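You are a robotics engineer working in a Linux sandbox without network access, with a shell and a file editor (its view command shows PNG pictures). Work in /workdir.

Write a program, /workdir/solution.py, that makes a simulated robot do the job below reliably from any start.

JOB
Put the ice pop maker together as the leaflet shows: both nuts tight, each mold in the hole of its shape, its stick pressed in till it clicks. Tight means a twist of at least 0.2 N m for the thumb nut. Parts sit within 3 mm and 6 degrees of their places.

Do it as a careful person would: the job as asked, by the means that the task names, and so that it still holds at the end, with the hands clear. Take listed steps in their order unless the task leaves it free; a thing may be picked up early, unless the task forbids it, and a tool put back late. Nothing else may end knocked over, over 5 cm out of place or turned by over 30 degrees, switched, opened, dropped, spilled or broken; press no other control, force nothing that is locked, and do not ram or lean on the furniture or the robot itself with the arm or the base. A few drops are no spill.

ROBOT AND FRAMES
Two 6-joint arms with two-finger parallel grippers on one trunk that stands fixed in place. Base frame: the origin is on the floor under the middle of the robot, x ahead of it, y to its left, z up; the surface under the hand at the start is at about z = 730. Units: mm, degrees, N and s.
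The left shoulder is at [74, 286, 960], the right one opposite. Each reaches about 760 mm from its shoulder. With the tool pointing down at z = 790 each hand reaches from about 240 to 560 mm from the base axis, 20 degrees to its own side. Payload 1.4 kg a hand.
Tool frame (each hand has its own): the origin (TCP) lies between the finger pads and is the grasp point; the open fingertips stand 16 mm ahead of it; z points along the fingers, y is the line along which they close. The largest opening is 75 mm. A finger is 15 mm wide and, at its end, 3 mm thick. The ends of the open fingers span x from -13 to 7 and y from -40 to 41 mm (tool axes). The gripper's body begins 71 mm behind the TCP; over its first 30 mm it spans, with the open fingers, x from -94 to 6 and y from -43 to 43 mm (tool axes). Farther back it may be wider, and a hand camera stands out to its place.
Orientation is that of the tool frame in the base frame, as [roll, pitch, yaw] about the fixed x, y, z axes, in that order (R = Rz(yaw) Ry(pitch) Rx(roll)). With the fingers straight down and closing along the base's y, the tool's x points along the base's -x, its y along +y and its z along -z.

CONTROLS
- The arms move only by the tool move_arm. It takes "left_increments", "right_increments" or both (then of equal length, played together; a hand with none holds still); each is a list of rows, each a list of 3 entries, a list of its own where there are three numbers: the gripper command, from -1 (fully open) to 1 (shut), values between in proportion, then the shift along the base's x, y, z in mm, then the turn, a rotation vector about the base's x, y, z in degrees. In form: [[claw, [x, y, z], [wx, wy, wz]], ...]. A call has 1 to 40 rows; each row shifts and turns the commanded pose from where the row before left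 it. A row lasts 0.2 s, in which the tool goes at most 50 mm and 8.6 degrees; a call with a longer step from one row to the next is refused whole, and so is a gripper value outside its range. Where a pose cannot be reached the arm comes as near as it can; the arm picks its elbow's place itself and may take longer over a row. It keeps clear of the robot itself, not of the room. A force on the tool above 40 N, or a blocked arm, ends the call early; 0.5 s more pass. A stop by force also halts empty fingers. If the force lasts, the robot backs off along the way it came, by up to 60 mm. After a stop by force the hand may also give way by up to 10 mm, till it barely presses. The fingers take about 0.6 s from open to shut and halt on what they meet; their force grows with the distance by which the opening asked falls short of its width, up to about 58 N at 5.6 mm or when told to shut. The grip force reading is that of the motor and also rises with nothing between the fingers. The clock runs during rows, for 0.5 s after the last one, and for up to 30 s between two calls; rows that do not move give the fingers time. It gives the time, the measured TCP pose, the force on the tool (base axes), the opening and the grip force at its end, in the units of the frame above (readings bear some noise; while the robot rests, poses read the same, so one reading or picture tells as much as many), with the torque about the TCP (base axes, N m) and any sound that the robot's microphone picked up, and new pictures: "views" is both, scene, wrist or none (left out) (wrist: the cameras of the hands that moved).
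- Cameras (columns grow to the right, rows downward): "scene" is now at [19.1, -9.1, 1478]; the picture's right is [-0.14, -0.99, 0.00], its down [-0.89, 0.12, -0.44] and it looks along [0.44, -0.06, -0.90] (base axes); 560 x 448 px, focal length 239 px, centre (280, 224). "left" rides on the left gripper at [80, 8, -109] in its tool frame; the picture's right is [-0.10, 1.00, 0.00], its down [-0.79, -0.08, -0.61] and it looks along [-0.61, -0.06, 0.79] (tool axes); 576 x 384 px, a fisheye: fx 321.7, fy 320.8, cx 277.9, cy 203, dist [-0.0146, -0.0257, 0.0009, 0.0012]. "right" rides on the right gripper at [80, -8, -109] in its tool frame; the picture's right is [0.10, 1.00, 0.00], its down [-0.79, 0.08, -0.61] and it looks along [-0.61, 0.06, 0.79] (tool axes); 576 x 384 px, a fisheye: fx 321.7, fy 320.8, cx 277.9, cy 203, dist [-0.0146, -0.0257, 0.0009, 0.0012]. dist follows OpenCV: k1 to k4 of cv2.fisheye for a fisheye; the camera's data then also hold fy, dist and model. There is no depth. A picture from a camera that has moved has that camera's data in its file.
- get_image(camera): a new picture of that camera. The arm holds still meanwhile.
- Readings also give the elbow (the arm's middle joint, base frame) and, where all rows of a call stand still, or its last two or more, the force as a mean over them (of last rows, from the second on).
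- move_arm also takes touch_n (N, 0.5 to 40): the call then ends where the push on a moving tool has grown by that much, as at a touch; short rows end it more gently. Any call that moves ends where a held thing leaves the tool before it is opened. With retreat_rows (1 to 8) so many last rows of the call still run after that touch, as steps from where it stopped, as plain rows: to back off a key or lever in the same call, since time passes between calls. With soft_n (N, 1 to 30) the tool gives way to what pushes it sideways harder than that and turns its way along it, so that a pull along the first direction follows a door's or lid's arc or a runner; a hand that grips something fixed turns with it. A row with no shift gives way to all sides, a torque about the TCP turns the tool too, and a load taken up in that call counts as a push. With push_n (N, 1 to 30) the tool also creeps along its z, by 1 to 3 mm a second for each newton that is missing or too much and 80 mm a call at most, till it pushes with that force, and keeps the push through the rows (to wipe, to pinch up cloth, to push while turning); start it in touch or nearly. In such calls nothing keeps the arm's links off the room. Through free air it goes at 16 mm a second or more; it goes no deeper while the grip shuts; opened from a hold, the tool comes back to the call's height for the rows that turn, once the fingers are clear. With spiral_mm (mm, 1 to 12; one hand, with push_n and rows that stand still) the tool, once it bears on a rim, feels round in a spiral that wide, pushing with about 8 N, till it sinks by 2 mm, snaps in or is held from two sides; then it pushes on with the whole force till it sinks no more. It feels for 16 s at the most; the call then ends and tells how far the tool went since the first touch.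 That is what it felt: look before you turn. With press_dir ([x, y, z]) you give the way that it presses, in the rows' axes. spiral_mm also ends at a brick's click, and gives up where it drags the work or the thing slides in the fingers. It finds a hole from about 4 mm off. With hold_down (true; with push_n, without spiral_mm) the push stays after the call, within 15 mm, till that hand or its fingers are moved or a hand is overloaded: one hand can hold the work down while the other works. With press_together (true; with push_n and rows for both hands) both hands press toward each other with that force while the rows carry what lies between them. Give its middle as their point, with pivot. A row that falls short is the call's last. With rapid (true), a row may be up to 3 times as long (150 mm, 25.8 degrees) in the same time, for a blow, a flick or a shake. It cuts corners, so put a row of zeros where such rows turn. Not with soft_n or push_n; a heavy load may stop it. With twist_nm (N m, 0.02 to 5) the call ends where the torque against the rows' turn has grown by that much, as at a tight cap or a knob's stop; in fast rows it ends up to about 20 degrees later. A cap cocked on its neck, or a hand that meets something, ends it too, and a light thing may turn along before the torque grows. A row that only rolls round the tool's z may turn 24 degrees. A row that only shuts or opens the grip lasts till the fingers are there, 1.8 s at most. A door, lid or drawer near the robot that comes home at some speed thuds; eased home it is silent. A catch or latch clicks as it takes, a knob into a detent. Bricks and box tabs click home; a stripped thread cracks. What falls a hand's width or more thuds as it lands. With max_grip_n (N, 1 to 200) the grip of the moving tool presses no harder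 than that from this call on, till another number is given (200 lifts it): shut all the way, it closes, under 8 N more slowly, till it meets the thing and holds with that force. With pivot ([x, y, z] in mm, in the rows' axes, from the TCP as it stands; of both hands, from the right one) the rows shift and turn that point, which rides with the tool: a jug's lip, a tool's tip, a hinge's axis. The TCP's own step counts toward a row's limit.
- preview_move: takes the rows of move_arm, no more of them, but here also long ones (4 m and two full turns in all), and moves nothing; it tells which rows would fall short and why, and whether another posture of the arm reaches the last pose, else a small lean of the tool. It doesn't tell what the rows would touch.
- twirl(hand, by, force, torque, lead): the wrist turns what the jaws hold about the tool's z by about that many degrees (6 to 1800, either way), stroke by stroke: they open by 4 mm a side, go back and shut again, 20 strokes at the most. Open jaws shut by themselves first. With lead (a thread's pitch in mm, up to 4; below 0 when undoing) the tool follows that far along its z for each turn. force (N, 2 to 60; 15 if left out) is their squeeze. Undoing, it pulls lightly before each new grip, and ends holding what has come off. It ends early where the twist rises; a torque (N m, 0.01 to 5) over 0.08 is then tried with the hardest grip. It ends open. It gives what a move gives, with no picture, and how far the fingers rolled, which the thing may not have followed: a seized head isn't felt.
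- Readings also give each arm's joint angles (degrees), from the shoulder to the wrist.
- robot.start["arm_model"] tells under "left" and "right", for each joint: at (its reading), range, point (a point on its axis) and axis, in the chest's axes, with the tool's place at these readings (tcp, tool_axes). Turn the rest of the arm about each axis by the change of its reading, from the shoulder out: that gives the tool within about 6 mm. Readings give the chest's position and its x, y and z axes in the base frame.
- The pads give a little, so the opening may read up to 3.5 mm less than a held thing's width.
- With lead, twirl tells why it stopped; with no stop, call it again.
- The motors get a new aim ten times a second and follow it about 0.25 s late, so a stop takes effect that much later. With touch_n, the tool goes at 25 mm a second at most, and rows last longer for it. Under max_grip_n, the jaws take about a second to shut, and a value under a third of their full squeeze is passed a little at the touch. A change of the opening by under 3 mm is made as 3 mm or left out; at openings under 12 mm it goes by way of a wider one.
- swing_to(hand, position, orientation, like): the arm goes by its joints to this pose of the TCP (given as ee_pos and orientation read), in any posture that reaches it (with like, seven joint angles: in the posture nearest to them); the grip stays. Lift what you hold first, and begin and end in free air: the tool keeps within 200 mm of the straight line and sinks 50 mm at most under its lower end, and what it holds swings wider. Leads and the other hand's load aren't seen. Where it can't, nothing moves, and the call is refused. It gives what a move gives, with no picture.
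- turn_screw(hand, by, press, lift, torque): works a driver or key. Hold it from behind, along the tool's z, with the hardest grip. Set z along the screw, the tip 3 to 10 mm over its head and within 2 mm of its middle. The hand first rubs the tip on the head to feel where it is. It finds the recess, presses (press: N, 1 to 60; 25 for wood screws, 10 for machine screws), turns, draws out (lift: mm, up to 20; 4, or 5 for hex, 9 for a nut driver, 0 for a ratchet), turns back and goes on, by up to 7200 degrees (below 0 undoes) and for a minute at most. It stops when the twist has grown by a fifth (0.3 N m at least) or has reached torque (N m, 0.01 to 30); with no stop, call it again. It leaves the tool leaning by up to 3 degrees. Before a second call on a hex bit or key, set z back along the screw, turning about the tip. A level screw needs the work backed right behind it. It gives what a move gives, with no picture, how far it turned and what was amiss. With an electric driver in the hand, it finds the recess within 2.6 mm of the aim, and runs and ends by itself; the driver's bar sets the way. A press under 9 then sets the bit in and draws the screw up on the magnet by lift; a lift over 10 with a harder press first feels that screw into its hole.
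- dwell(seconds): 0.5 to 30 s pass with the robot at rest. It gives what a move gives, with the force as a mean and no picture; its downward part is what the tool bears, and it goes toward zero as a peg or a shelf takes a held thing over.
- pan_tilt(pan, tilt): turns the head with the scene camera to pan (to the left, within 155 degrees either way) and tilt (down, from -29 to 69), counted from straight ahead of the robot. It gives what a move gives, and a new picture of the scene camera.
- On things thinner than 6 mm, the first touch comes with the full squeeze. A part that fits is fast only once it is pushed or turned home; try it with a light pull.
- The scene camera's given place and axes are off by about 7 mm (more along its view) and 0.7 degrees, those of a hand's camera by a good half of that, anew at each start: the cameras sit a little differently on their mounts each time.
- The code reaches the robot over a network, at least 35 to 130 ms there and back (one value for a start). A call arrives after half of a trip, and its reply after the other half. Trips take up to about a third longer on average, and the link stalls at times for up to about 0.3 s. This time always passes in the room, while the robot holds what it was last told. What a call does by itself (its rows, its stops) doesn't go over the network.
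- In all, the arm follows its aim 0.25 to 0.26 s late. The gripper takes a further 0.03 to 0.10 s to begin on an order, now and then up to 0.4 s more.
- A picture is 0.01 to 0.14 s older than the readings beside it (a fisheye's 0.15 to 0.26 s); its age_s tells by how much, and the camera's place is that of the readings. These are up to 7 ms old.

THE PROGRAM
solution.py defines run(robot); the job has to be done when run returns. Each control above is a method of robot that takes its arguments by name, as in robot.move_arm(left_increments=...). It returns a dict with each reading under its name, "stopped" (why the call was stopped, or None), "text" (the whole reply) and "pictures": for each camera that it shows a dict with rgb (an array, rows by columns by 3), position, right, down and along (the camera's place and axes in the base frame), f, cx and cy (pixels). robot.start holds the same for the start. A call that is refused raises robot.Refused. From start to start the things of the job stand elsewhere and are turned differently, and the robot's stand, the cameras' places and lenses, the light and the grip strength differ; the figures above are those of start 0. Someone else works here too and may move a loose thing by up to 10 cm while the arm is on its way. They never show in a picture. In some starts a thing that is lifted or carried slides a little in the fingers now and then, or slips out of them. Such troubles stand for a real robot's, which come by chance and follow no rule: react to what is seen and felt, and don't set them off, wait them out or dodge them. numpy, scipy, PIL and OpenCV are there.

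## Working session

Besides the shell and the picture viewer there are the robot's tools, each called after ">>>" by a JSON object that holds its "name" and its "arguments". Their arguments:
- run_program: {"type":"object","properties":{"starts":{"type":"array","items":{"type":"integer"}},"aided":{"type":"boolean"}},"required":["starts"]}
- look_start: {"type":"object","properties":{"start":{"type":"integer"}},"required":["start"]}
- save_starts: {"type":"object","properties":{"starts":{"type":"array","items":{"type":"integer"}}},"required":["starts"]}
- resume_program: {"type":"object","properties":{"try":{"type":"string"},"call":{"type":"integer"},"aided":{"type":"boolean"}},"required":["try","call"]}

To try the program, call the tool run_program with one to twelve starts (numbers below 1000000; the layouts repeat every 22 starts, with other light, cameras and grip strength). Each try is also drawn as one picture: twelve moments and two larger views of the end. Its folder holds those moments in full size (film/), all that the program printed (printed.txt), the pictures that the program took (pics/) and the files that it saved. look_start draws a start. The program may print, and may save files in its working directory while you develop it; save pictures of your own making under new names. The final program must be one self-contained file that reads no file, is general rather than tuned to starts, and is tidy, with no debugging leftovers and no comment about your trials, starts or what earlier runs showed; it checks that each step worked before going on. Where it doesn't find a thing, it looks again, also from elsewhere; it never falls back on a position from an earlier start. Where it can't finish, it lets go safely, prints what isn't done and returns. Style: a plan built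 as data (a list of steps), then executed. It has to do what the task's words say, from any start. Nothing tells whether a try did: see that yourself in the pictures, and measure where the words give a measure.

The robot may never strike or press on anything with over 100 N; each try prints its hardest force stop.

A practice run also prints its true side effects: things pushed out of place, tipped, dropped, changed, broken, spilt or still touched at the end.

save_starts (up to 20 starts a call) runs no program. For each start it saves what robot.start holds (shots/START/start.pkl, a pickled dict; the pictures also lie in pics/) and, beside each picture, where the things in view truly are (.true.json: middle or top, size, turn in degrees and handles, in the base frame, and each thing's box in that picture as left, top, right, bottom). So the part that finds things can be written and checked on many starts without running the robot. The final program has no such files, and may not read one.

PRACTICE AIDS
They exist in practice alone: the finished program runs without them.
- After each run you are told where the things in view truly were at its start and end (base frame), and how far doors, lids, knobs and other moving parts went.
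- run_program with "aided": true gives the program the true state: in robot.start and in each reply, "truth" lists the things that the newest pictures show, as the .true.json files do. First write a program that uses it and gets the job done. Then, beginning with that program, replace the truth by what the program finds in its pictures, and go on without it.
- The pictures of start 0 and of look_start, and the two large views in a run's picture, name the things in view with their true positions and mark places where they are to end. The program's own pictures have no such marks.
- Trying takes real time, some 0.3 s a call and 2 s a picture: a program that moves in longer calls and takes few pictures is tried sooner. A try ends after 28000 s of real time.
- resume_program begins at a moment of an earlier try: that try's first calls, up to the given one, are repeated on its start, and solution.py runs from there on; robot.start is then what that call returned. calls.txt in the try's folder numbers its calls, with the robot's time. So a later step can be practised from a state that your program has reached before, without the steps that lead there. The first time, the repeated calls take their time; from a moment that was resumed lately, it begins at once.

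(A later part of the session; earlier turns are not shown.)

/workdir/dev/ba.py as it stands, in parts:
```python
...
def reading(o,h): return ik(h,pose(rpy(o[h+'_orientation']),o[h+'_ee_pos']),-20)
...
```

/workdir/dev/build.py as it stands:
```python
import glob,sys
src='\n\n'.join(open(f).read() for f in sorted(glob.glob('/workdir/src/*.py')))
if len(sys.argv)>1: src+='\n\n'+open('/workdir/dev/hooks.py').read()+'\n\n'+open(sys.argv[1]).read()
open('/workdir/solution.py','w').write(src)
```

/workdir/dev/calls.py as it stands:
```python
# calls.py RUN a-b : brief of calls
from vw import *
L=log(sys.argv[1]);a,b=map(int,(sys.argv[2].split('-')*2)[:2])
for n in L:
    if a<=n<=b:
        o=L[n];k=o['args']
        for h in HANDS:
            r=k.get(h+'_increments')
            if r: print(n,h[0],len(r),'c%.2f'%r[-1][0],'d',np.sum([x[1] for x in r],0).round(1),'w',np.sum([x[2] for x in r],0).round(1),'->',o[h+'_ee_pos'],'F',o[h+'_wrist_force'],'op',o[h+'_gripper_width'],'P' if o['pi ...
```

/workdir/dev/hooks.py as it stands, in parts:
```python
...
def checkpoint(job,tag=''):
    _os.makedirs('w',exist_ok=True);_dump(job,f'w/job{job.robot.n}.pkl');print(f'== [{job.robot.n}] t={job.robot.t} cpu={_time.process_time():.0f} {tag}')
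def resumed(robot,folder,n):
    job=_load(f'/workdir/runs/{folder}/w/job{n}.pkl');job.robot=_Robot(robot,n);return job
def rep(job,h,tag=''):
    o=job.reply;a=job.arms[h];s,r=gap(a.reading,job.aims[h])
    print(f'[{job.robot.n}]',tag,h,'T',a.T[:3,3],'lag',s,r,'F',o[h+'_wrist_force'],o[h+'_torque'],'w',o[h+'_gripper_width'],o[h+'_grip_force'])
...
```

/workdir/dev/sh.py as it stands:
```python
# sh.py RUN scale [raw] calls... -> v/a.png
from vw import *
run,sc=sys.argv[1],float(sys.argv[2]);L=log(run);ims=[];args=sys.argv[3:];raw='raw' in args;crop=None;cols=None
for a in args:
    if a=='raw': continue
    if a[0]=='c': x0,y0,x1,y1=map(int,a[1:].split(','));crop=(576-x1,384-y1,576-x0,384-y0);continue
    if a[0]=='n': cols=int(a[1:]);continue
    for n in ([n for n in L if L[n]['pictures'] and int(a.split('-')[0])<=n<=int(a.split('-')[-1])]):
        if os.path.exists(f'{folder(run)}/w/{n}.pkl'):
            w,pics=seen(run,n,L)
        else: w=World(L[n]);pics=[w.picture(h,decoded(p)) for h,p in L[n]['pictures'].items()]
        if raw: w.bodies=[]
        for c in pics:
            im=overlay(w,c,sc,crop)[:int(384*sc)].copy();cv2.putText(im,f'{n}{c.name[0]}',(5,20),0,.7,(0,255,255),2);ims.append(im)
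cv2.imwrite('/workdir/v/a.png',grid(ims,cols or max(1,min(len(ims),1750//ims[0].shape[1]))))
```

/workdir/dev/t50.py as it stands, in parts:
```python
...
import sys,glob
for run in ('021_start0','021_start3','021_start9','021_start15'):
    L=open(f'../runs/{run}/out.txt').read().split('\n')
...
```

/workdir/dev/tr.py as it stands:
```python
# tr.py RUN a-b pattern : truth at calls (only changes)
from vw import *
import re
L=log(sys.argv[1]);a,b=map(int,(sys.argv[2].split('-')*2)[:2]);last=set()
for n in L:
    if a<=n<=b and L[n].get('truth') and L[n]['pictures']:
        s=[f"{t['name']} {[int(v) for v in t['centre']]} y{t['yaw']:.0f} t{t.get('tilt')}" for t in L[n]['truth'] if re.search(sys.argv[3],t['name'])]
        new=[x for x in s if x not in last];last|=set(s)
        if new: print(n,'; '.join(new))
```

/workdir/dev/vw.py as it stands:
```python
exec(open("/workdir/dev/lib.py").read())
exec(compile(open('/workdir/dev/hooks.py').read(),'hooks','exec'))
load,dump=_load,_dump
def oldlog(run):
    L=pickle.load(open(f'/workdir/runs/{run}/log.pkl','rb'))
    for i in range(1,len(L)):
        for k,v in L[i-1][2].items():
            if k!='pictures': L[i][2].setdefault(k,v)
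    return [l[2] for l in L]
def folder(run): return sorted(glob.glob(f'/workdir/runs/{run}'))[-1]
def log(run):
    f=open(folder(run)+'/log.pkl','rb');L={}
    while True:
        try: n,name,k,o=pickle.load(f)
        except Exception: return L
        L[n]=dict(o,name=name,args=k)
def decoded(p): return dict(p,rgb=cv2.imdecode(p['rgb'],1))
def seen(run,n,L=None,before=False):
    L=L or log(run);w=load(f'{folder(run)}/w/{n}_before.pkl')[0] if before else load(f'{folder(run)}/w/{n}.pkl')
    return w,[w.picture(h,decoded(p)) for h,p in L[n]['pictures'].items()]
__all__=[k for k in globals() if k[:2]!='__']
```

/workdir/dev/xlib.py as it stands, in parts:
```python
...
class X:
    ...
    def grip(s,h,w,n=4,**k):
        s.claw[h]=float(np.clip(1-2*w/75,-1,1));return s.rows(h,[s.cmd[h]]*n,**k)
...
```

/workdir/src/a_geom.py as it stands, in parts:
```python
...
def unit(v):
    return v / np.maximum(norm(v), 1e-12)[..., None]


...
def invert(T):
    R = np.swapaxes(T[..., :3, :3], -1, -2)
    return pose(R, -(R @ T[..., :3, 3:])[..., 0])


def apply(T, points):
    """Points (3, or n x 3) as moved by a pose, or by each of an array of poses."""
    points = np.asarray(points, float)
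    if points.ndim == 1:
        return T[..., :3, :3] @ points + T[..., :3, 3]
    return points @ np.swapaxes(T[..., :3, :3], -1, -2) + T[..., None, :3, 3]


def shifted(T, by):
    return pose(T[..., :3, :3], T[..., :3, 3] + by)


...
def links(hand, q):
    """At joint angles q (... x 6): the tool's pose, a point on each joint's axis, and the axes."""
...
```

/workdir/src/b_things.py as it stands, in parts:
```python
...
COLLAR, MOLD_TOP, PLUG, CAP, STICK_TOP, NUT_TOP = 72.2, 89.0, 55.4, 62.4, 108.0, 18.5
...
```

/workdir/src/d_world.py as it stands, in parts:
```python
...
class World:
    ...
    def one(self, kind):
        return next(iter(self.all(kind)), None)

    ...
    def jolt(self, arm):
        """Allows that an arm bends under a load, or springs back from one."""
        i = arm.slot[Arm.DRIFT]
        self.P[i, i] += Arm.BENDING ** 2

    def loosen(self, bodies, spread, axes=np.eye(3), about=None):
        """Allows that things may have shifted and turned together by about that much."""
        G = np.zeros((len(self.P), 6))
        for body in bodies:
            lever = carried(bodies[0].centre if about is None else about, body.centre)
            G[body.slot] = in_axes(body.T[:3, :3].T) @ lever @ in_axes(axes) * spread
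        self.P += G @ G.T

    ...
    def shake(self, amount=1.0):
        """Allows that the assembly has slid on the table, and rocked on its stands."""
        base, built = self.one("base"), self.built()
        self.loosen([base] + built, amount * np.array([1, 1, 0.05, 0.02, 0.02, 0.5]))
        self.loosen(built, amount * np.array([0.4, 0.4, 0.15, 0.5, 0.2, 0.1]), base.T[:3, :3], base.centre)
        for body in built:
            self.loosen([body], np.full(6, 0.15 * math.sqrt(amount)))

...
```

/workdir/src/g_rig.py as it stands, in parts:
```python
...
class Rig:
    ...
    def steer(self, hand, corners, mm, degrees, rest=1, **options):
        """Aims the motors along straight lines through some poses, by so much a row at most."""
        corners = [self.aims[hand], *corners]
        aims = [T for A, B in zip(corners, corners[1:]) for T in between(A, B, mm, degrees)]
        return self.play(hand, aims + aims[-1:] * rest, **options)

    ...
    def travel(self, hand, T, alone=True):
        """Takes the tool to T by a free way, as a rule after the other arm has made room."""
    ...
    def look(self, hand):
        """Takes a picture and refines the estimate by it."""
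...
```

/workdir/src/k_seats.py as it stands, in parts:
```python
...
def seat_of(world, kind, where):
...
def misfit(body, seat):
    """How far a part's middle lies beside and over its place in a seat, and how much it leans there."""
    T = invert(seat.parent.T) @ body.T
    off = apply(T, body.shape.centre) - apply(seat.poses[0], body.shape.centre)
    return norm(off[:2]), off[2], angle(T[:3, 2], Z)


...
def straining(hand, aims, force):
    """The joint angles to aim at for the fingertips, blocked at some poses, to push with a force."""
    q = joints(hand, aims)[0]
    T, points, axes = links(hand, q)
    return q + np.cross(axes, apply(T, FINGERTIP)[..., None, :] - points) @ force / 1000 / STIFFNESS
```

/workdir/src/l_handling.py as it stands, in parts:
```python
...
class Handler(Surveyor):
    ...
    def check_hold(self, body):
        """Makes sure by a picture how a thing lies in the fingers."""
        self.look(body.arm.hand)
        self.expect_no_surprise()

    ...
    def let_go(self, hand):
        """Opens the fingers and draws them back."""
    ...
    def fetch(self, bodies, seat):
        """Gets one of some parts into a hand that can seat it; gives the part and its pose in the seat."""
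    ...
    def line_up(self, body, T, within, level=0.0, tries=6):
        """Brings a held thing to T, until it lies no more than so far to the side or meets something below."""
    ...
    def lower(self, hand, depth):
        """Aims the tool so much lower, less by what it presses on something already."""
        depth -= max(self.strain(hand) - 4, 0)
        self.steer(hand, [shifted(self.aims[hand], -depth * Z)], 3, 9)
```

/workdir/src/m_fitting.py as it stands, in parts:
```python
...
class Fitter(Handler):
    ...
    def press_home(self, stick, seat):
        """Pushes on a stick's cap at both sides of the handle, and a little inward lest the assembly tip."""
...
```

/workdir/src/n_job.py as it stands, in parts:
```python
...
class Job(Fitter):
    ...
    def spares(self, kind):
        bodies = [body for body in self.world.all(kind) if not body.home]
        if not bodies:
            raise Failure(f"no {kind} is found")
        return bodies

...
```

```bash
cd /workdir/dev && cut -c1-160 ../runs/021_start3/out.txt | awk '/plug far flat stick #0/{f=1} f' | head -32; python3 tr.py 021_start3 755-880 "flat" | cut -c1-200 | head -30; python3 sh.py 021_start3 1.3 raw c100,0,476,384 n4 777 807 828 849 850-866
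```

```text
== [755] t=1445.0 cpu=134 plug far flat stick #0
  [755] pinch flat stick at [ 542. -361.  800.] right w11 z82 t30 c0.9 exit [ 0.  0. 70.]
  [763] pinch -> opening 11.2
  [768] take -> sup 0.82/80 off plan [-1.7  1.   1.2 -0.5 -1.  -0.1]
  [768] insert t29
  [780] wiggle [0.6, -0.5, 3.8]
  [788] wiggle [1.7, -1.2, 5.4]
  [802] wiggle [3.7, -0.6, 4.7]
  [817] wiggle [2.5, -2.8, 8.5]
  [823] wiggle [1.7, -0.2, 0.8]
  [831] wiggle [0.9, 0.0, 4.6]
  [837] wiggle [-0.3, 0.5, 1.9]
  [844] wiggle [0.8, 0.9, 5.3]
  [851] wiggle [2.0, 1.6, 5.3]
plug far flat stick, attempt 1: the flat stick does not go in
== [854] t=1600.9 cpu=138 plug far flat stick #1
  [854] insert t30
  [857] low ['flat mold 0.08/98?', 'flat stick 0.25/101']
plug far flat stick, attempt 2: the flat mold is not where it was
  [858] find_again flat mold [482.5 -17.1 799.8] z[0.01 0.02 1.  ] x[ 0.13  0.99 -0.02] sup 0.08/98
  [862] low ['flat mold 0.00/67?']
  [864] low ['flat mold 0.00/59?']
  [866] low ['flat mold 0.00/113?']
  [869] low ['flat mold 0.00/60?', 'flat stick 0.32/70']
  [871] low ['flat mold 0.00/44?', 'flat stick 0.33/75']
  [873] low ['flat mold 0.00/0?']
  [894] low ['square mold 0.20/31']
  [913] low ['flat stick 0.28/88']
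  [915] low ['square stick 0.34/88', 'flat stick 0.31/84']
  [917] low ['flat stick 0.33/95']
  [919] low ['flat stick 0.34/83']
== [919] t=1773.2 cpu=164 place far flat mold #1
755 flat mold [375, -127, 797] y-100 t0; flat mold [481, -11, 797] y-99 t0
777 flat mold [480, -10, 798] y-99 t0
784 flat mold [481, -9, 802] y-99 t3
795 flat mold [375, -127, 797] y-99 t0; flat mold [480, -10, 805] y-99 t1
815 flat mold [481, -9, 797] y-99 t0
821 flat mold [375, -126, 798] y-99 t0
828 flat mold [481, -10, 797] y-98 t0
835 flat mold [480, -11, 800] y-97 t1
849 flat mold [480, -11, 800] y-98 t2
857 flat mold [481, -1, 859] y-97 t23
860 flat mold [175, -475, 972] y127 t17; flat pop stick [542, -287, 755] y8 t102; flat pop stick [185, -489, 1022] y-51 t19
862 flat mold [175, -475, 971] y127 t17
864 flat mold [175, -474, 971] y127 t17
866 flat pop stick [185, -489, 1022] y-52 t19
869 flat mold [548, -40, 887] y-45 t56; flat pop stick [506, -24, 915] y136 t57
871 flat mold [567, -161, 904] y-80 t30; flat pop stick [549, -140, 950] y101 t31
873 flat mold [311, -4, 908] y51 t69; flat pop stick [261, -7, 926] y-126 t70
875 flat mold [177, -475, 969] y127 t15; flat pop stick [186, -488, 1020] y-52 t16
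877 flat mold [177, -476, 969] y127 t15
```

View /workdir/v/a.png

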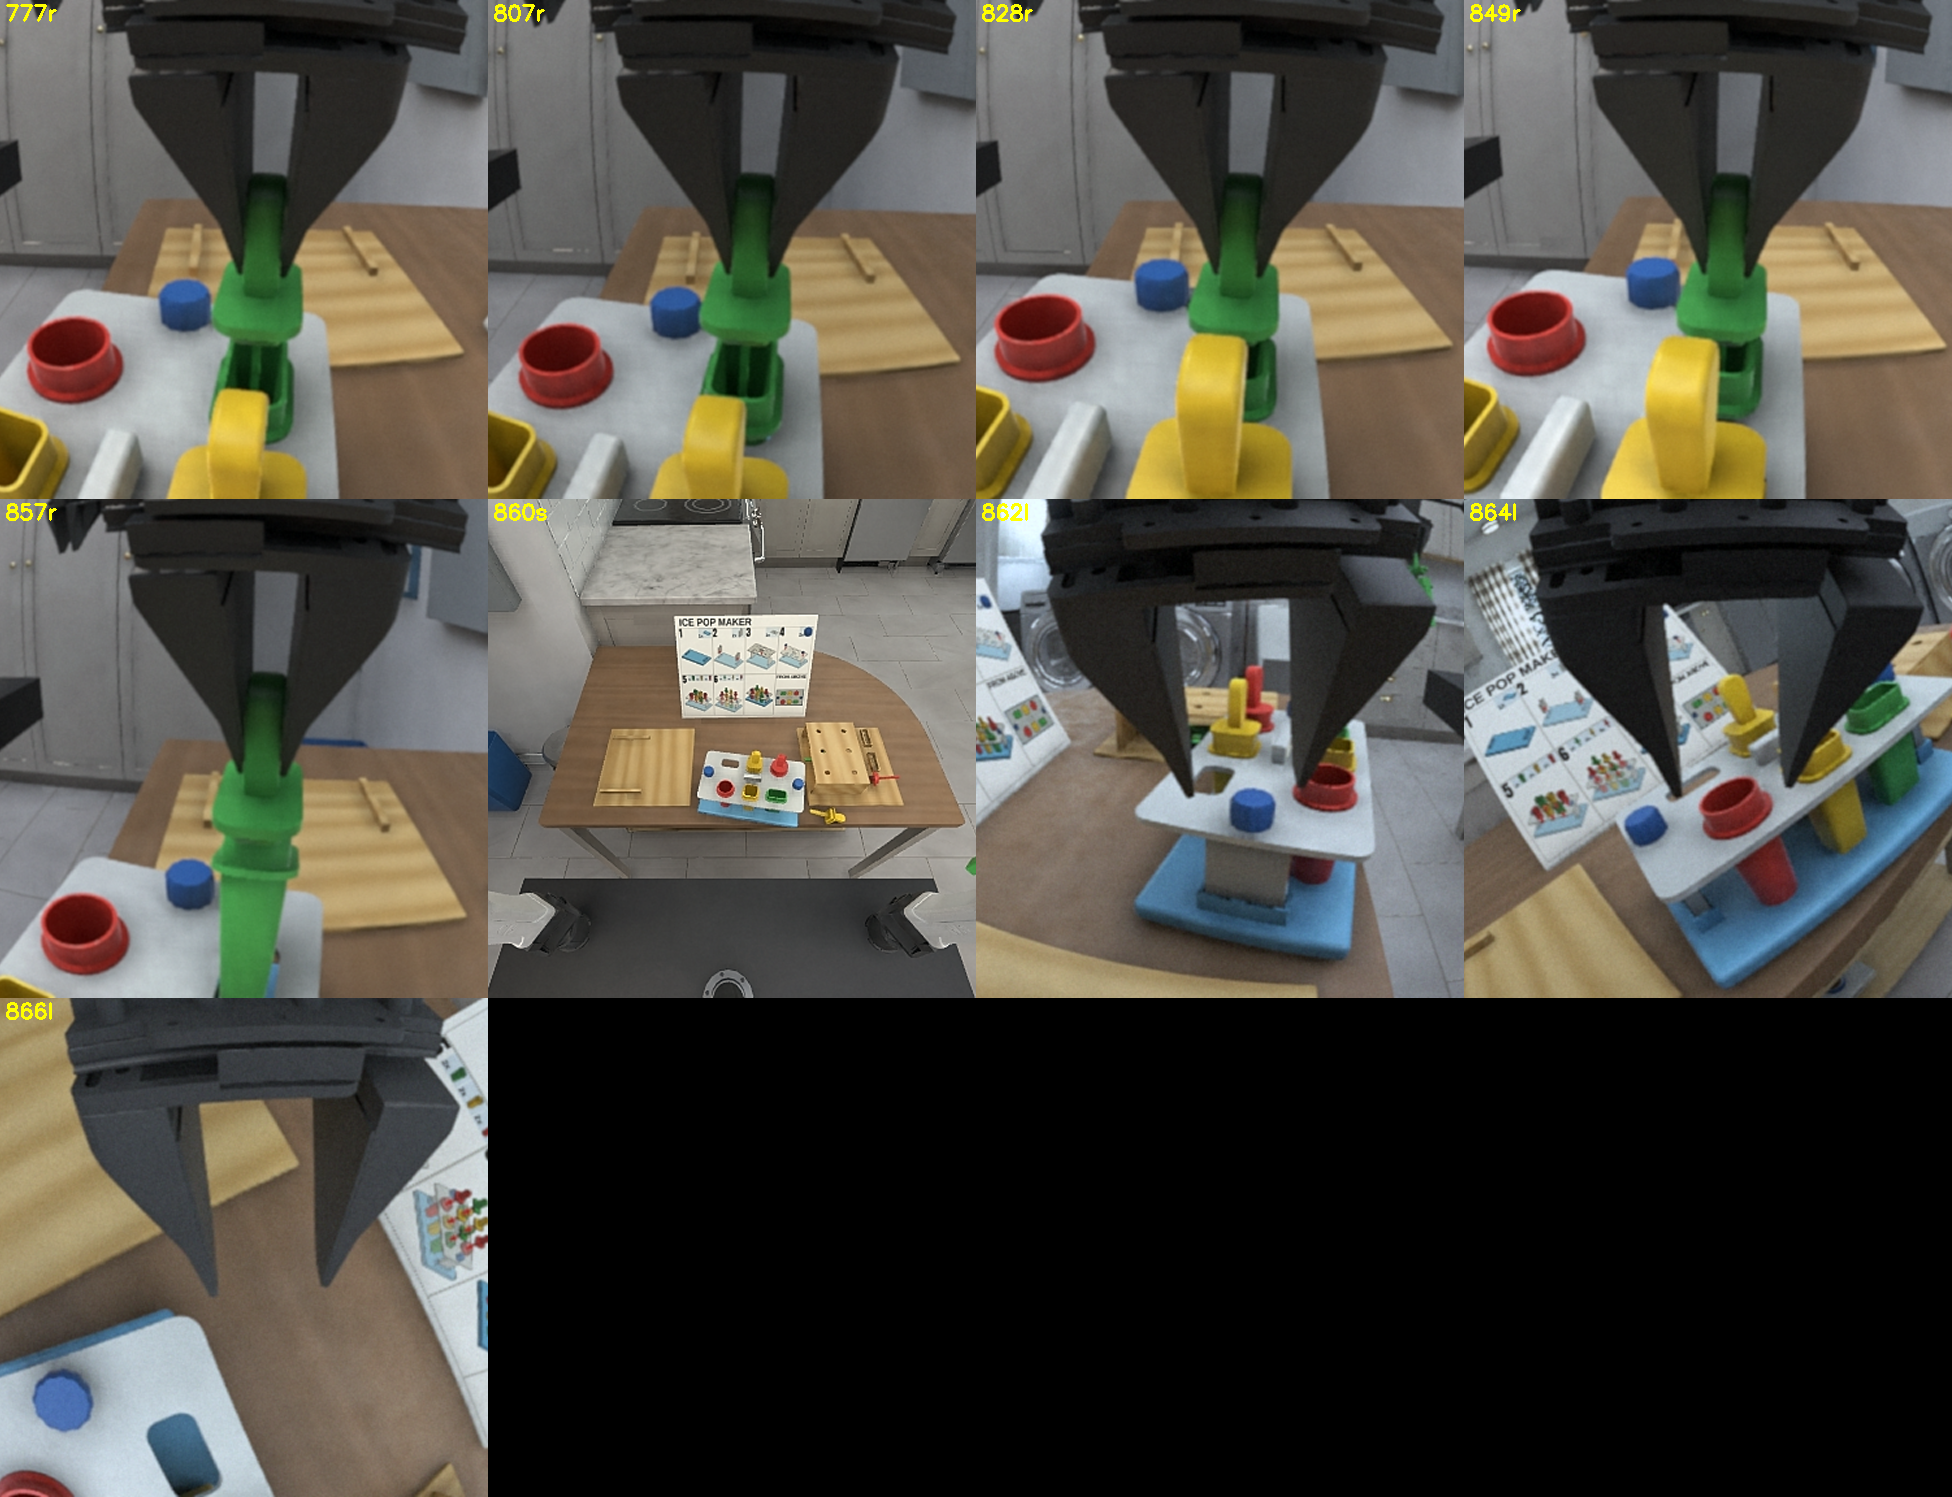

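```bash
cd /workdir
cat > dev/x20.py <<'E'
@guarded
def run(robot):
    job=resumed(robot,'021_start0',617);w=job.world
    seat=seat_of(w,'flat stick','far')
    body,T=job.fetch(job.spares('flat stick'),seat);hand=body.arm.hand;arm=body.arm
    over=lambda h: shifted(seat.parent.T@T,h*Z)
    job.travel(hand,over(CAP+14)@invert(body.grip))
    job.check_hold(body);job.line_up(body,over(CAP+3),1.5);job.lower(hand,10);job.line_up(body,over(46),2)
    job.check_hold(body);job.line_up(body,over(41),1.0,CAP)
    checkpoint(job,'over')
    plate=w.one('plate');inward=-plate.T[:3,1]*np.sign(apply(invert(plate.T),body.centre)[1])
    start,z0=job.aims[hand],arm.reading[2,3]
    for force in (3,6,9,12,12,15,15,18,18,21,21,24,24,27,27):
        now=shifted(start,(arm.reading[2,3]-z0)*Z)
        job.steer(hand,[links(hand,straining(hand,now,force*unit(0.15*inward-Z)))[0]],5,2,2)
        rep(job,hand,f'F{force} gone {z0-arm.reading[2,3]:.1f}')
        w.jolt(arm);w.shake(2);job.look(hand)
        R=invert(seat.parent.T)@body.T
        print('   tip',R[:3,3].round(1),'cap',apply(R,CAP*Z).round(1),'plate',plate.T[:3,2].round(3),'mold',seat.parent.T[:3,2].round(3),'grip',body.grip[:3,3].round(1))
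        if R[2,3]<MOLD_TOP-CAP+2: break
    job.steer(hand,[shifted(start,(arm.reading[2,3]-z0)*Z)],10,5)
    job.let_go(hand);w.shake(2);w.loosen([body],np.full(6,2.));job.look(hand);print(misfit(body,seat))
    body.home='far'
    job.press_home(body,seat)
E
python3 dev/build.py dev/x20.py
```

```text
(no output)
```

>>> {"name": "resume_program", "arguments": {"try": "021_start0", "call": 617, "aided": true}}

```text
start 0: the program ran to its end; ended at 1416 s after 76 calls; force stops 0; side effects: none; picture: runs/022_start0/film.png
truly, at the start (base frame, mm): freezer base middle [440.0, -65.0, 747.0], turned -90.0 degrees; end stand middle [390.0, -450.0, 782.0], turned -90.0 degrees; end stand middle [485.0, -450.0, 782.0], turned -90.0 degrees; mold plate middle [390.0, 310.0, 761.0], turned 0.0 degrees; round mold middle [300.0, 200.0, 782.0], turned 0.0 degrees; round mold middle [300.0, 138.0, 782.0], turned 0.0 degrees; square mold middle [390.0, 200.0, 782.0], turned 0.0 degrees; square mold middle [390.0, 138.0, 782.0], turned 0.0 degrees; flat mold middle [480.0, 200.0, 782.0], turned 0.0 degrees; flat mold middle [480.0, 138.0, 782.0], turned 0.0 degrees; thumb nut middle [253.0, -460.0, 747.0], turned -173.0 degrees; thumb nut middle [247.0, -303.0, 747.0], turned -158.0 degrees; round pop stick middle [397.0, -408.0, 762.0], turned -39.0 degrees; round pop stick middle [243.0, -398.0, 761.0], turned -180.0 degrees; square pop stick middle [465.0, -355.0, 800.0], turned -90.0 degrees; square pop stick middle [200.0, -249.0, 753.0], turned 176.0 degrees
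truly, at the end (base frame, mm): freezer base middle [440.0, -65.0, 747.0], turned -90.0 degrees; end stand middle [440.0, -183.0, 794.0], turned -90.0 degrees; mold plate middle [439.0, -64.0, 831.0], turned -90.0 degrees; round mold middle [396.0, 2.0, 797.0], turned -1.0 degrees; round mold middle [482.0, -131.0, 797.0], turned -90.0 degrees; square mold middle [396.0, -64.0, 797.0], turned -90.0 degrees; square mold middle [482.0, -65.0, 797.0], turned -90.0 degrees; flat mold middle [482.0, 2.0, 797.0], turned -90.0 degrees; flat mold middle [396.0, -130.0, 797.0], turned -90.0 degrees; thumb nut middle [440.0, -183.0, 834.0], turned 3.0 degrees; thumb nut middle [440.0, 53.0, 834.0], turned -6.0 degrees; round pop stick middle [397.0, -408.0, 762.0], turned -39.0 degrees; round pop stick middle [482.0, -131.0, 834.0], turned 89.0 degrees; square pop stick middle [482.0, -65.0, 834.0], turned 89.0 degrees; square pop stick middle [200.0, -249.0, 753.0], turned 176.0 degrees; flat pop stick middle [481.0, -1.0, 838.0], turned -94.0 degrees
"solution.py", line 2762, in g
    r=f(s,*a,**k)
  File "solution.py", line 2475, in press_home
    raise Failure(f"the {stick.kind} does not click")
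<run_path>.Failure: the flat stick does not click
```

```bash
cd /workdir/dev && cut -c1-200 ../runs/022_start0/out.txt; python3 calls.py 022_start0 665-693 | cut -c1-150;  python3 sh.py 022_start0 1.3 raw c100,0,476,384 n4 655-693
```

```text
  [617] pinch flat stick at [ 464. -271.  799.] right w11 z82 t30 c0.3 exit [ 0.  0. 70.]
  [623] pinch -> opening 11.1
  [628] take -> sup 0.84/78 off plan [-1.6  0.6 -1.1 -0.9 -1.3 -0.5]
== [640] t=1335.3 cpu=11 over
[641] F3 gone 10.8 right T [474.52   0.44 898.98] lag [-2.67 -0.53 -3.77] [-0.87  1.29 -0.74] F [-0.1, -0.4, -0.3] [0.03, -0.02, 0.03] w 11.1 48.3
   tip [-8.3  7.7 58.2] cap [ -6.1   6.5 120.6] plate [-0.01 -0.    1.  ] mold [0. 0. 1.] grip [39.1 -0.1 79.1]
[643] F6 gone 30.2 right T [474.78  -1.74 880.37] lag [-12.64  -5.3   -9.73] [-2.05  3.8  -0.81] F [0.9, 0.8, 0.0] [0.04, -0.07, -0.04] w 11.1 48.4
   tip [-13.6   6.9  39.9] cap [ -9.7   5.5 102.2] plate [-0.01 -0.    1.  ] mold [0.   0.01 1.  ] grip [40.6 -0.2 78.2]
[645] F9 gone 37.2 right T [474.39  -1.37 873.74] lag [-23.38 -13.25 -35.61] [-4.86  6.93 -1.25] F [0.6, -0.1, 8.6] [0.08, -0.08, -0.02] w 11.1 48.6
   tip [-12.4   6.6  34.8] cap [-9.3  6.1 97.2] plate [-0. -0.  1.] mold [0.   0.01 1.  ] grip [40.  -0.1 78.6]
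[647] F12 gone 38.9 right T [474.15  -1.61 874.11] lag [-34.05 -20.88 -53.52] [-7.38  9.69 -1.36] F [2.2, -1.3, 13.5] [0.15, 0.03, -0.05] w 11.1 48.7
   tip [-11.5   7.   34.9] cap [-9.6  6.1 97.3] plate [-0.  0.  1.] mold [0.   0.01 1.  ] grip [39.3  0.8 78.6]
[649] F12 gone 39.3 right T [475.24  -1.68 875.37] lag [-34.03 -20.99 -54.81] [-7.47  9.71 -1.15] F [0.0, -2.0, 13.7] [0.16, 0.0, -0.03] w 11.1 48.2
   tip [-11.2   7.4  34.7] cap [-9.2  6.2 97.1] plate [-0.  0.  1.] mold [0.   0.01 1.  ] grip [39.3  0.9 78.7]
[651] F15 gone 40.1 right T [474.64  -1.8  875.03] lag [-44.84 -28.78 -66.1 ] [-9.81 12.2  -1.29] F [1.8, -1.1, 17.5] [0.22, 0.01, -0.04] w 11.1 48.6
   tip [-11.    7.5  34.8] cap [-9.2  6.2 97.2] plate [-0.  0.  1.] mold [0. 0. 1.] grip [39.5  0.9 78.6]
[653] F15 gone 40.2 right T [475.58  -1.64 876.16] lag [-44.95 -28.85 -66.89] [-9.81 12.2  -1.29] F [1.7, -1.3, 16.6] [0.23, -0.02, -0.03] w 11.1 48.3
   tip [-11.    7.5  34.8] cap [-9.3  6.1 97.1] plate [-0.  0.  1.] mold [0. 0. 1.] grip [39.4  1.2 78.7]
[655] F18 gone 42.1 right T [474.69  -2.57 874.29] lag [-55.58 -36.54 -75.74] [-12.05  14.78  -1.25] F [2.1, -1.1, 18.5] [0.29, 0.02, -0.04] w 11.1 48.4
   tip [-11.4   7.3  34.8] cap [-9.4  6.3 97.2] plate [-0.  0.  1.] mold [0.01 0.   1.  ] grip [39.6  0.9 78.3]
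[657] F18 gone 42.0 right T [475.69  -1.45 876.16] lag [-56.18 -36.93 -77.71] [-12.14  14.87  -1.19] F [1.6, -2.4, 18.8] [0.28, -0.01, -0.01] w 11.1 48.4
   tip [-11.5   7.2  34.8] cap [-9.3  6.3 97.2] plate [-0.  0.  1.] mold [0.01 0.   1.  ] grip [39.8  0.7 78.2]
[659] F21 gone 44.4 right T [474.06  -1.98 873.8 ] lag [-66.95 -44.43 -85.09] [-14.33  17.07  -1.31] F [1.1, -1.5, 21.9] [0.33, -0.09, -0.04] w 11.1 47.9
   tip [-11.1   7.2  34.7] cap [-9.3  6.3 97. ] plate [-0.  0.  1.] mold [0.01 0.01 1.  ] grip [39.6  0.5 78.5]
[661] F21 gone 44.6 right T [475.41  -1.92 875.79] lag [-67.36 -44.78 -87.14] [-14.33  17.07  -1.31] F [2.1, -1.7, 22.0] [0.36, -0.12, -0.03] w 11.1 48.0
   tip [-11.    7.1  34.6] cap [-9.1  6.2 97. ] plate [-0.  0.  1.] mold [0.01 0.   1.  ] grip [39.5  0.4 78.5]
[663] F24 gone 46.0 right T [473.9   -1.35 873.99] lag [-78.77 -53.49 -94.74] [-17.12  19.71  -1.27] F [3.4, -1.0, 25.2] [0.39, 0.02, -0.08] w 11.1 48.6
   tip [-10.5   7.6  34.3] cap [-9.2  6.2 96.7] plate [-0.  0.  1.] mold [0. 0. 1.] grip [39.7  1.3 78.2]
[665] F24 gone 46.6 right T [475.2   -2.15 874.91] lag [-79.05 -53.47 -95.5 ] [-17.12  19.71  -1.27] F [3.8, -0.7, 25.4] [0.41, 0.01, -0.09] w 11.1 48.5
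   tip [-10.7   7.8  34.3] cap [-9.3  6.2 96.7] plate [-0. -0.  1.] mold [0.01 0.01 1.  ] grip [39.8  1.7 78.3]
[667] F27 gone 51.8 right T [474.28  -3.28 870.32] lag [-90.08 -61.69 -98.71] [-19.22  21.82  -1.15] F [1.6, -2.3, 25.7] [0.45, -0.11, -0.03] w 11.1 47.6
   tip [-9.8  7.7 34.3] cap [-9.2  6.4 96.7] plate [-0.  0.  1.] mold [0.01 0.01 1.  ] grip [38.9  1.2 78.8]
  [669] stopped: stopped in row 4 (right hand): the arm was blocked; the commanded pose is now the measured one
[669] F27 gone 36.0 right T [481.88   1.13 888.81] lag [0. 0. 0.] [0. 0. 0.] F [-2.2, -2.4, 1.6] [0.02, -0.03, 0.03] w 11.1 47.8
   tip [-8.3  4.9 34.2] cap [-7.9  3.9 96.5] plate [-0.01 -0.    1.  ] mold [-0.01  0.    1.  ] grip [39.6  0.9 78.4]
(np.float64(4.66610260687091), np.float64(4.363254297377992), 8.861272858172354)
  [674] pressing -> left t17 w27.0
  [690] stopped: stopped in row 4 (left hand): the arm was blocked (hand on something outside); the commanded pose is now the measured one
Traceback (most recent call last):
  File "solution.py", line 2808, in run
    try: f(robot)
         ~^^^^^^^
  File "solution.py", line 2837, in run
    job.press_home(body,seat)
    ~~~~~~~~~~~~~~^^^^^^^^^^^
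  File "solution.py", line 2762, in g
    r=f(s,*a,**k)
  File "solution.py", line 2475, in press_home
    raise Failure(f"the {stick.kind} does not click")
<run_path>.Failure: the flat stick does not click

"solution.py", line 2762, in g
    r=f(s,*a,**k)
  File "solution.py", line 2475, in press_home
    raise Failure(f"the {stick.kind} does not click")
<run_path>.Failure: the flat stick does not click

665 r 3 c1.00 d [-0.3 -0.2 -1.4] w [-0.  0. -0.] -> [466.8, -2.7, 874.4] F [3.8, -0.7, 25.4] op 11.1   
666 r 1 c1.00 d [0. 0. 0.] w [0. 0. 0.] -> [466.8, -2.7, 874.4] F [2.7, -0.9, 25.8] op 11.1 P  
667 r 6 c1.00 d [-12.4  -8.7  -8.4] w [-2.4  2.7  0. ] -> [465.4, -3.2, 869.2] F [1.6, -2.3, 25.7] op 11.1   
668 r 1 c1.00 d [0. 0. 0.] w [0. 0. 0.] -> [465.4, -3.2, 869.2] F [1.4, -1.8, 26.4] op 11.1 P  
669 r 4 c1.00 d [-1.2 -0.7 -5. ] w [-0.  0.  0.] -> [473.6, -0.7, 885.0] F [-2.2, -2.4, 1.6] op 11.1   stopped in row 4 (right hand):
670 r 1 c1.00 d [0. 0. 0.] w [0. 0. 0.] -> [473.6, -0.8, 885.1] F [-1.2, -2.3, 2.3] op 11.1 P  
671 r 2 c1.00 d [5.  6.7 0.8] w [-0.3 -0.7 -0.5] -> [475.6, 3.5, 884.4] F [-2.4, -1.2, 3.7] op 11.1   
672 r 2 c0.41 d [0. 0. 0.] w [0. 0. 0.] -> [473.6, 4.8, 882.2] F [-1.3, -1.1, 1.2] op 22.1   
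673 r 8 c0.41 d [  1.3 -27.7  46.4] w [-0.1 -0.2 -0.2] -> [470.9, -25.0, 909.6] F [0.5, 0.1, -0.6] op 22.1   
674 r 1 c0.41 d [0. 0. 0.] w [0. 0. 0.] -> [471.0, -25.0, 909.6] F [0.2, 0.0, -1.6] op 22.1 P  
675 r 30 c0.41 d [-295.3 -479.7  129. ] w [ -12.1   20.7 -145.4] -> [177.6, -503.5, 1044.9] F [-0.7, 0.3, 0.7] op 22.1   
676 l 25 c0.28 d [ 284.8 -492.7 -136.3] w [ -4.3  -4.5 -65.7] -> [468.4, 7.5, 924.4] F [-4.0, 2.4, -1.2] op 27.1   
677 l 1 c0.28 d [0. 0. 0.] w [0. 0. 0.] -> [468.5, 7.5, 924.6] F [-2.5, 1.8, -0.6] op 27.1 P  
678 l 4 c0.28 d [  3.5  -3.  -27.8] w [ 0.1  0.1 -1.7] -> [473.6, 5.0, 899.1] F [1.1, 0.0, 0.1] op 27.1   
679 l 2 c0.28 d [ 0.9 -2.3 -4.2] w [-0.   0.1 -0.4] -> [474.0, 3.4, 892.0] F [-2.9, 2.7, -0.9] op 27.1   
680 l 6 c0.28 d [  9.   -7.3 -20.6] w [-0.7 -0.7  0.1] -> [483.1, -4.2, 873.3] F [-0.6, 0.2, -0.2] op 27.1   
681 l 2 c0.28 d [-1.5  3.2 -1.5] w [ 0.6 -0.   0.3] -> [482.6, -1.7, 868.8] F [-3.7, 2.5, -0.7] op 27.1   
682 l 2 c0.28 d [0.2 0.4 4.2] w [ 0.  -0.2  0.3] -> [481.6, -1.6, 870.1] F [-2.0, 0.6, -0.3] op 27.1   
683 l 2 c0.28 d [ 1.1 -0.   1.4] w [-0.1 -0.4  0. ] -> [482.7, -2.0, 870.5] F [4.7, -1.9, 0.0] op 27.1   
684 l 4 c0.28 d [ 0.  0. -7.] w [0. 0. 0.] -> [483.1, -1.9, 868.3] F [0.1, 0.8, 0.5] op 27.1   
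685 l 9 c0.28 d [-27.6  14.  -35. ] w [ 4.6  7.3 -0.6] -> [480.9, -2.7, 866.5] F [1.3, 0.7, 6.9] op 27.1   
686 l 7 c0.28 d [-21.9  11.6 -22.7] w [ 3.5  5.5 -0.4] -> [478.9, -2.0, 864.8] F [3.5, -0.4, 13.3] op 27.1   
687 l 7 c0.28 d [-22.6  12.4 -19.6] w [ 3.5  5.5 -0.4] -> [477.6, -1.7, 863.2] F [2.4, 0.4, 17.5] op 27.1   
688 l 6 c0.28 d [-19.1  10.7 -13.9] w [ 2.9  4.6 -0.3] -> [475.8, -1.4, 860.6] F [3.5, 1.4, 23.0] op 27.1   
689 l 6 c0.28 d [-19.2  11.  -11.8] w [ 2.9  4.6 -0.3] -> [473.8, -1.0, 855.1] F [6.8, -0.3, 27.2] op 27.1   
690 l 5 c0.28 d [-15.3   8.9  -7.9] w [ 2.4  3.6 -0.2] -> [482.5, -3.4, 866.9] F [1.4, 0.6, 6.4] op 27.3   stopped in row 4 (left hand): 
691 l 2 c0.28 d [0.4 1.9 3. ] w [ 1.  -0.9 -0.6] -> [482.3, -3.1, 867.6] F [1.1, 0.3, 3.2] op 27.1   
692 l 9 c0.28 d [-11.6  12.8  55.1] w [-0.3 -0.1  0.2] -> [460.9, 12.9, 907.0] F [0.3, 0.2, 0.5] op 27.1   
693 l 1 c0.28 d [0. 0. 0.] w [0. 0. 0.] -> [461.0, 12.9, 907.0] F [0.4, 0.9, -0.8] op 27.1 P  
```

View /workdir/v/a.png

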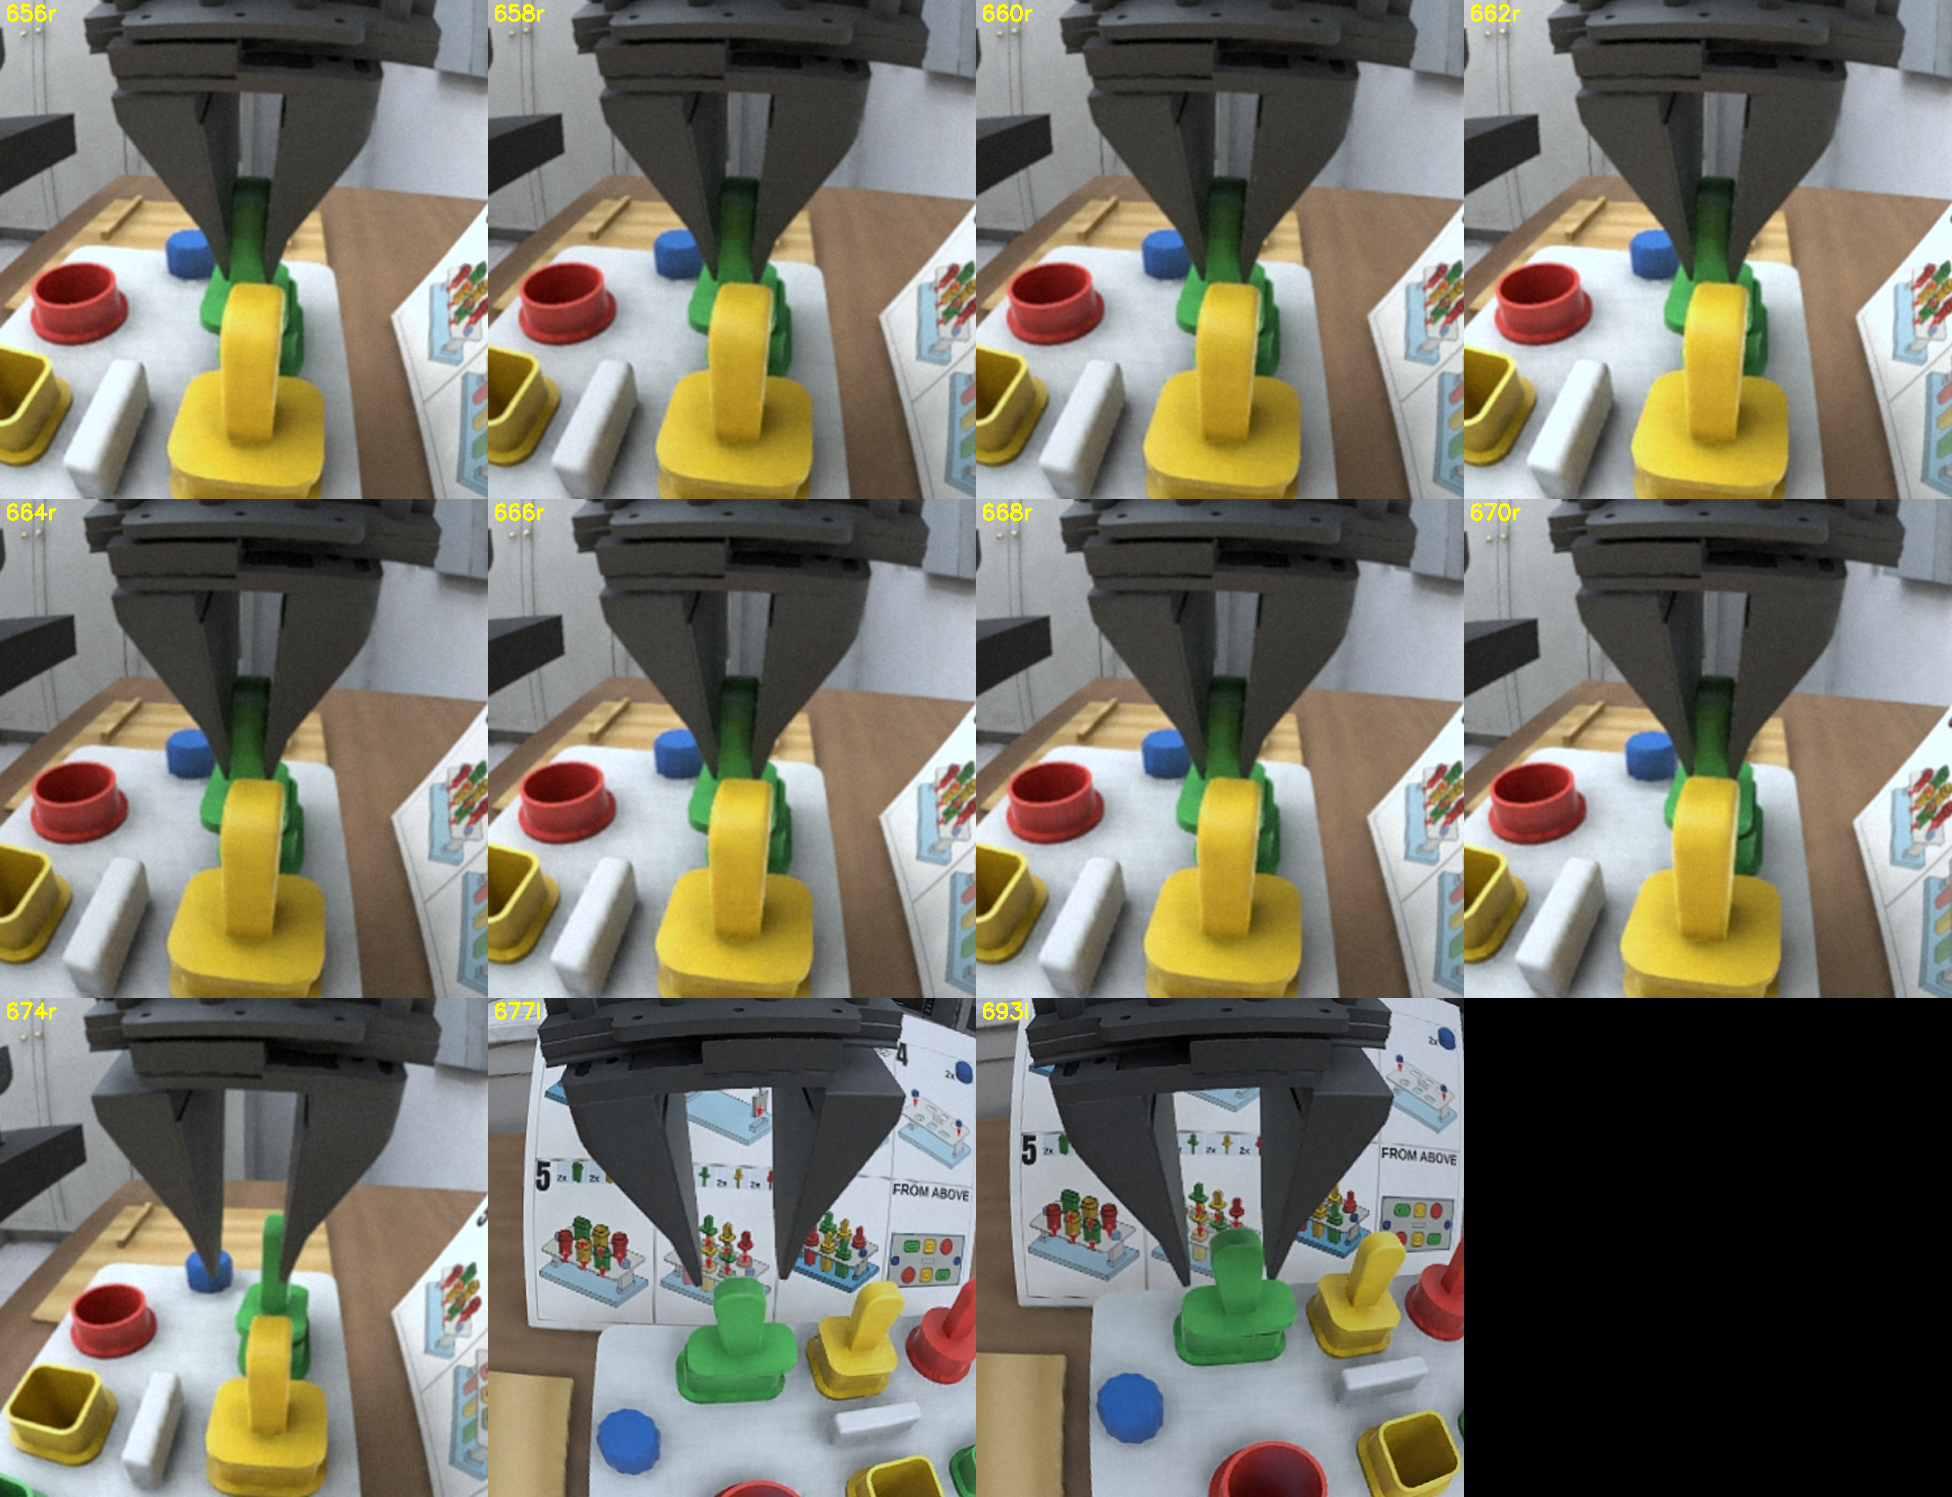

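```bash
cd /workdir && cat > dev/x20.py <<'E'
@guarded
def run(robot):
    job=resumed(robot,'021_start0',617);w=job.world
    seat=seat_of(w,'flat stick','far')
    body,T=job.fetch(job.spares('flat stick'),seat);hand=body.arm.hand;arm=body.arm
    over=lambda h: shifted(seat.parent.T@T,h*Z)
    job.travel(hand,over(CAP+14)@invert(body.grip))
    job.check_hold(body);job.line_up(body,over(CAP+3),1.5);job.lower(hand,10);job.line_up(body,over(46),2)
    job.check_hold(body);job.line_up(body,over(43),1.0,CAP)
    checkpoint(job,'over')
    plate=w.one('plate');inward=-plate.T[:3,1]*np.sign(apply(invert(plate.T),body.centre)[1])
    start,z0=job.aims[hand],arm.reading[2,3];force=0
    for k in range(30):
        z=arm.reading[2,3]
        now=shifted(start,(z-z0-4)*Z)
        job.steer(hand,[links(hand,straining(hand,now,force*unit(0.15*inward-Z)))[0]],5,2,1)
        rep(job,hand,f'F{force} gone {z0-arm.reading[2,3]:.1f}')
        step=z-arm.reading[2,3]
        force=max(force+(1.5 if step<2 else 0 if step<5 else -1.5),0)
        w.jolt(arm);w.shake(1);job.look(hand)
        R=invert(seat.parent.T)@body.T
        print('   tip',R[:3,3].round(1),'cap',apply(R,CAP*Z).round(1),'plate',plate.T[:3,2].round(3),'mold',seat.parent.T[:3,2].round(3),'grip',body.grip[:3,3].round(1))
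        if R[2,3]<MOLD_TOP-CAP+2 or force>22: break
    job.steer(hand,[shifted(start,(arm.reading[2,3]-z0)*Z)],10,5)
    job.let_go(hand);w.shake(2);w.loosen([body],np.full(6,2.));job.look(hand);print(misfit(body,seat))
    body.home='far'
    job.press_home(body,seat)
E
python3 dev/build.py dev/x20.py
```

```text
(no output)
```

>>> {"name": "resume_program", "arguments": {"try": "021_start0", "call": 617, "aided": true}}

```text
start 0: the program ran to its end; ended at 1413 s after 77 calls; force stops 0; side effects: none; picture: runs/023_start0/film.png
truly, at the start (base frame, mm): freezer base middle [440.0, -65.0, 747.0], turned -90.0 degrees; end stand middle [390.0, -450.0, 782.0], turned -90.0 degrees; end stand middle [485.0, -450.0, 782.0], turned -90.0 degrees; mold plate middle [390.0, 310.0, 761.0], turned 0.0 degrees; round mold middle [300.0, 200.0, 782.0], turned 0.0 degrees; round mold middle [300.0, 138.0, 782.0], turned 0.0 degrees; square mold middle [390.0, 200.0, 782.0], turned 0.0 degrees; square mold middle [390.0, 138.0, 782.0], turned 0.0 degrees; flat mold middle [480.0, 200.0, 782.0], turned 0.0 degrees; flat mold middle [480.0, 138.0, 782.0], turned 0.0 degrees; thumb nut middle [253.0, -460.0, 747.0], turned -173.0 degrees; thumb nut middle [247.0, -303.0, 747.0], turned -158.0 degrees; round pop stick middle [397.0, -408.0, 762.0], turned -39.0 degrees; round pop stick middle [243.0, -398.0, 761.0], turned -180.0 degrees; square pop stick middle [465.0, -355.0, 800.0], turned -90.0 degrees; square pop stick middle [200.0, -249.0, 753.0], turned 176.0 degrees
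truly, at the end (base frame, mm): freezer base middle [440.0, -65.0, 747.0], turned -90.0 degrees; end stand middle [440.0, -183.0, 794.0], turned -90.0 degrees; mold plate middle [439.0, -64.0, 831.0], turned -90.0 degrees; round mold middle [396.0, 2.0, 797.0], turned -1.0 degrees; round mold middle [482.0, -131.0, 797.0], turned -90.0 degrees; square mold middle [396.0, -64.0, 797.0], turned -90.0 degrees; square mold middle [482.0, -65.0, 797.0], turned -90.0 degrees; flat mold middle [482.0, 2.0, 797.0], turned -90.0 degrees; flat mold middle [397.0, -130.0, 797.0], turned -90.0 degrees; thumb nut middle [440.0, -183.0, 834.0], turned 3.0 degrees; thumb nut middle [440.0, 53.0, 834.0], turned -6.0 degrees; round pop stick middle [397.0, -408.0, 762.0], turned -39.0 degrees; round pop stick middle [482.0, -131.0, 834.0], turned 89.0 degrees; square pop stick middle [482.0, -65.0, 834.0], turned 88.0 degrees; square pop stick middle [200.0, -249.0, 753.0], turned 176.0 degrees; flat pop stick middle [481.0, 2.0, 835.0], turned -90.0 degrees
```

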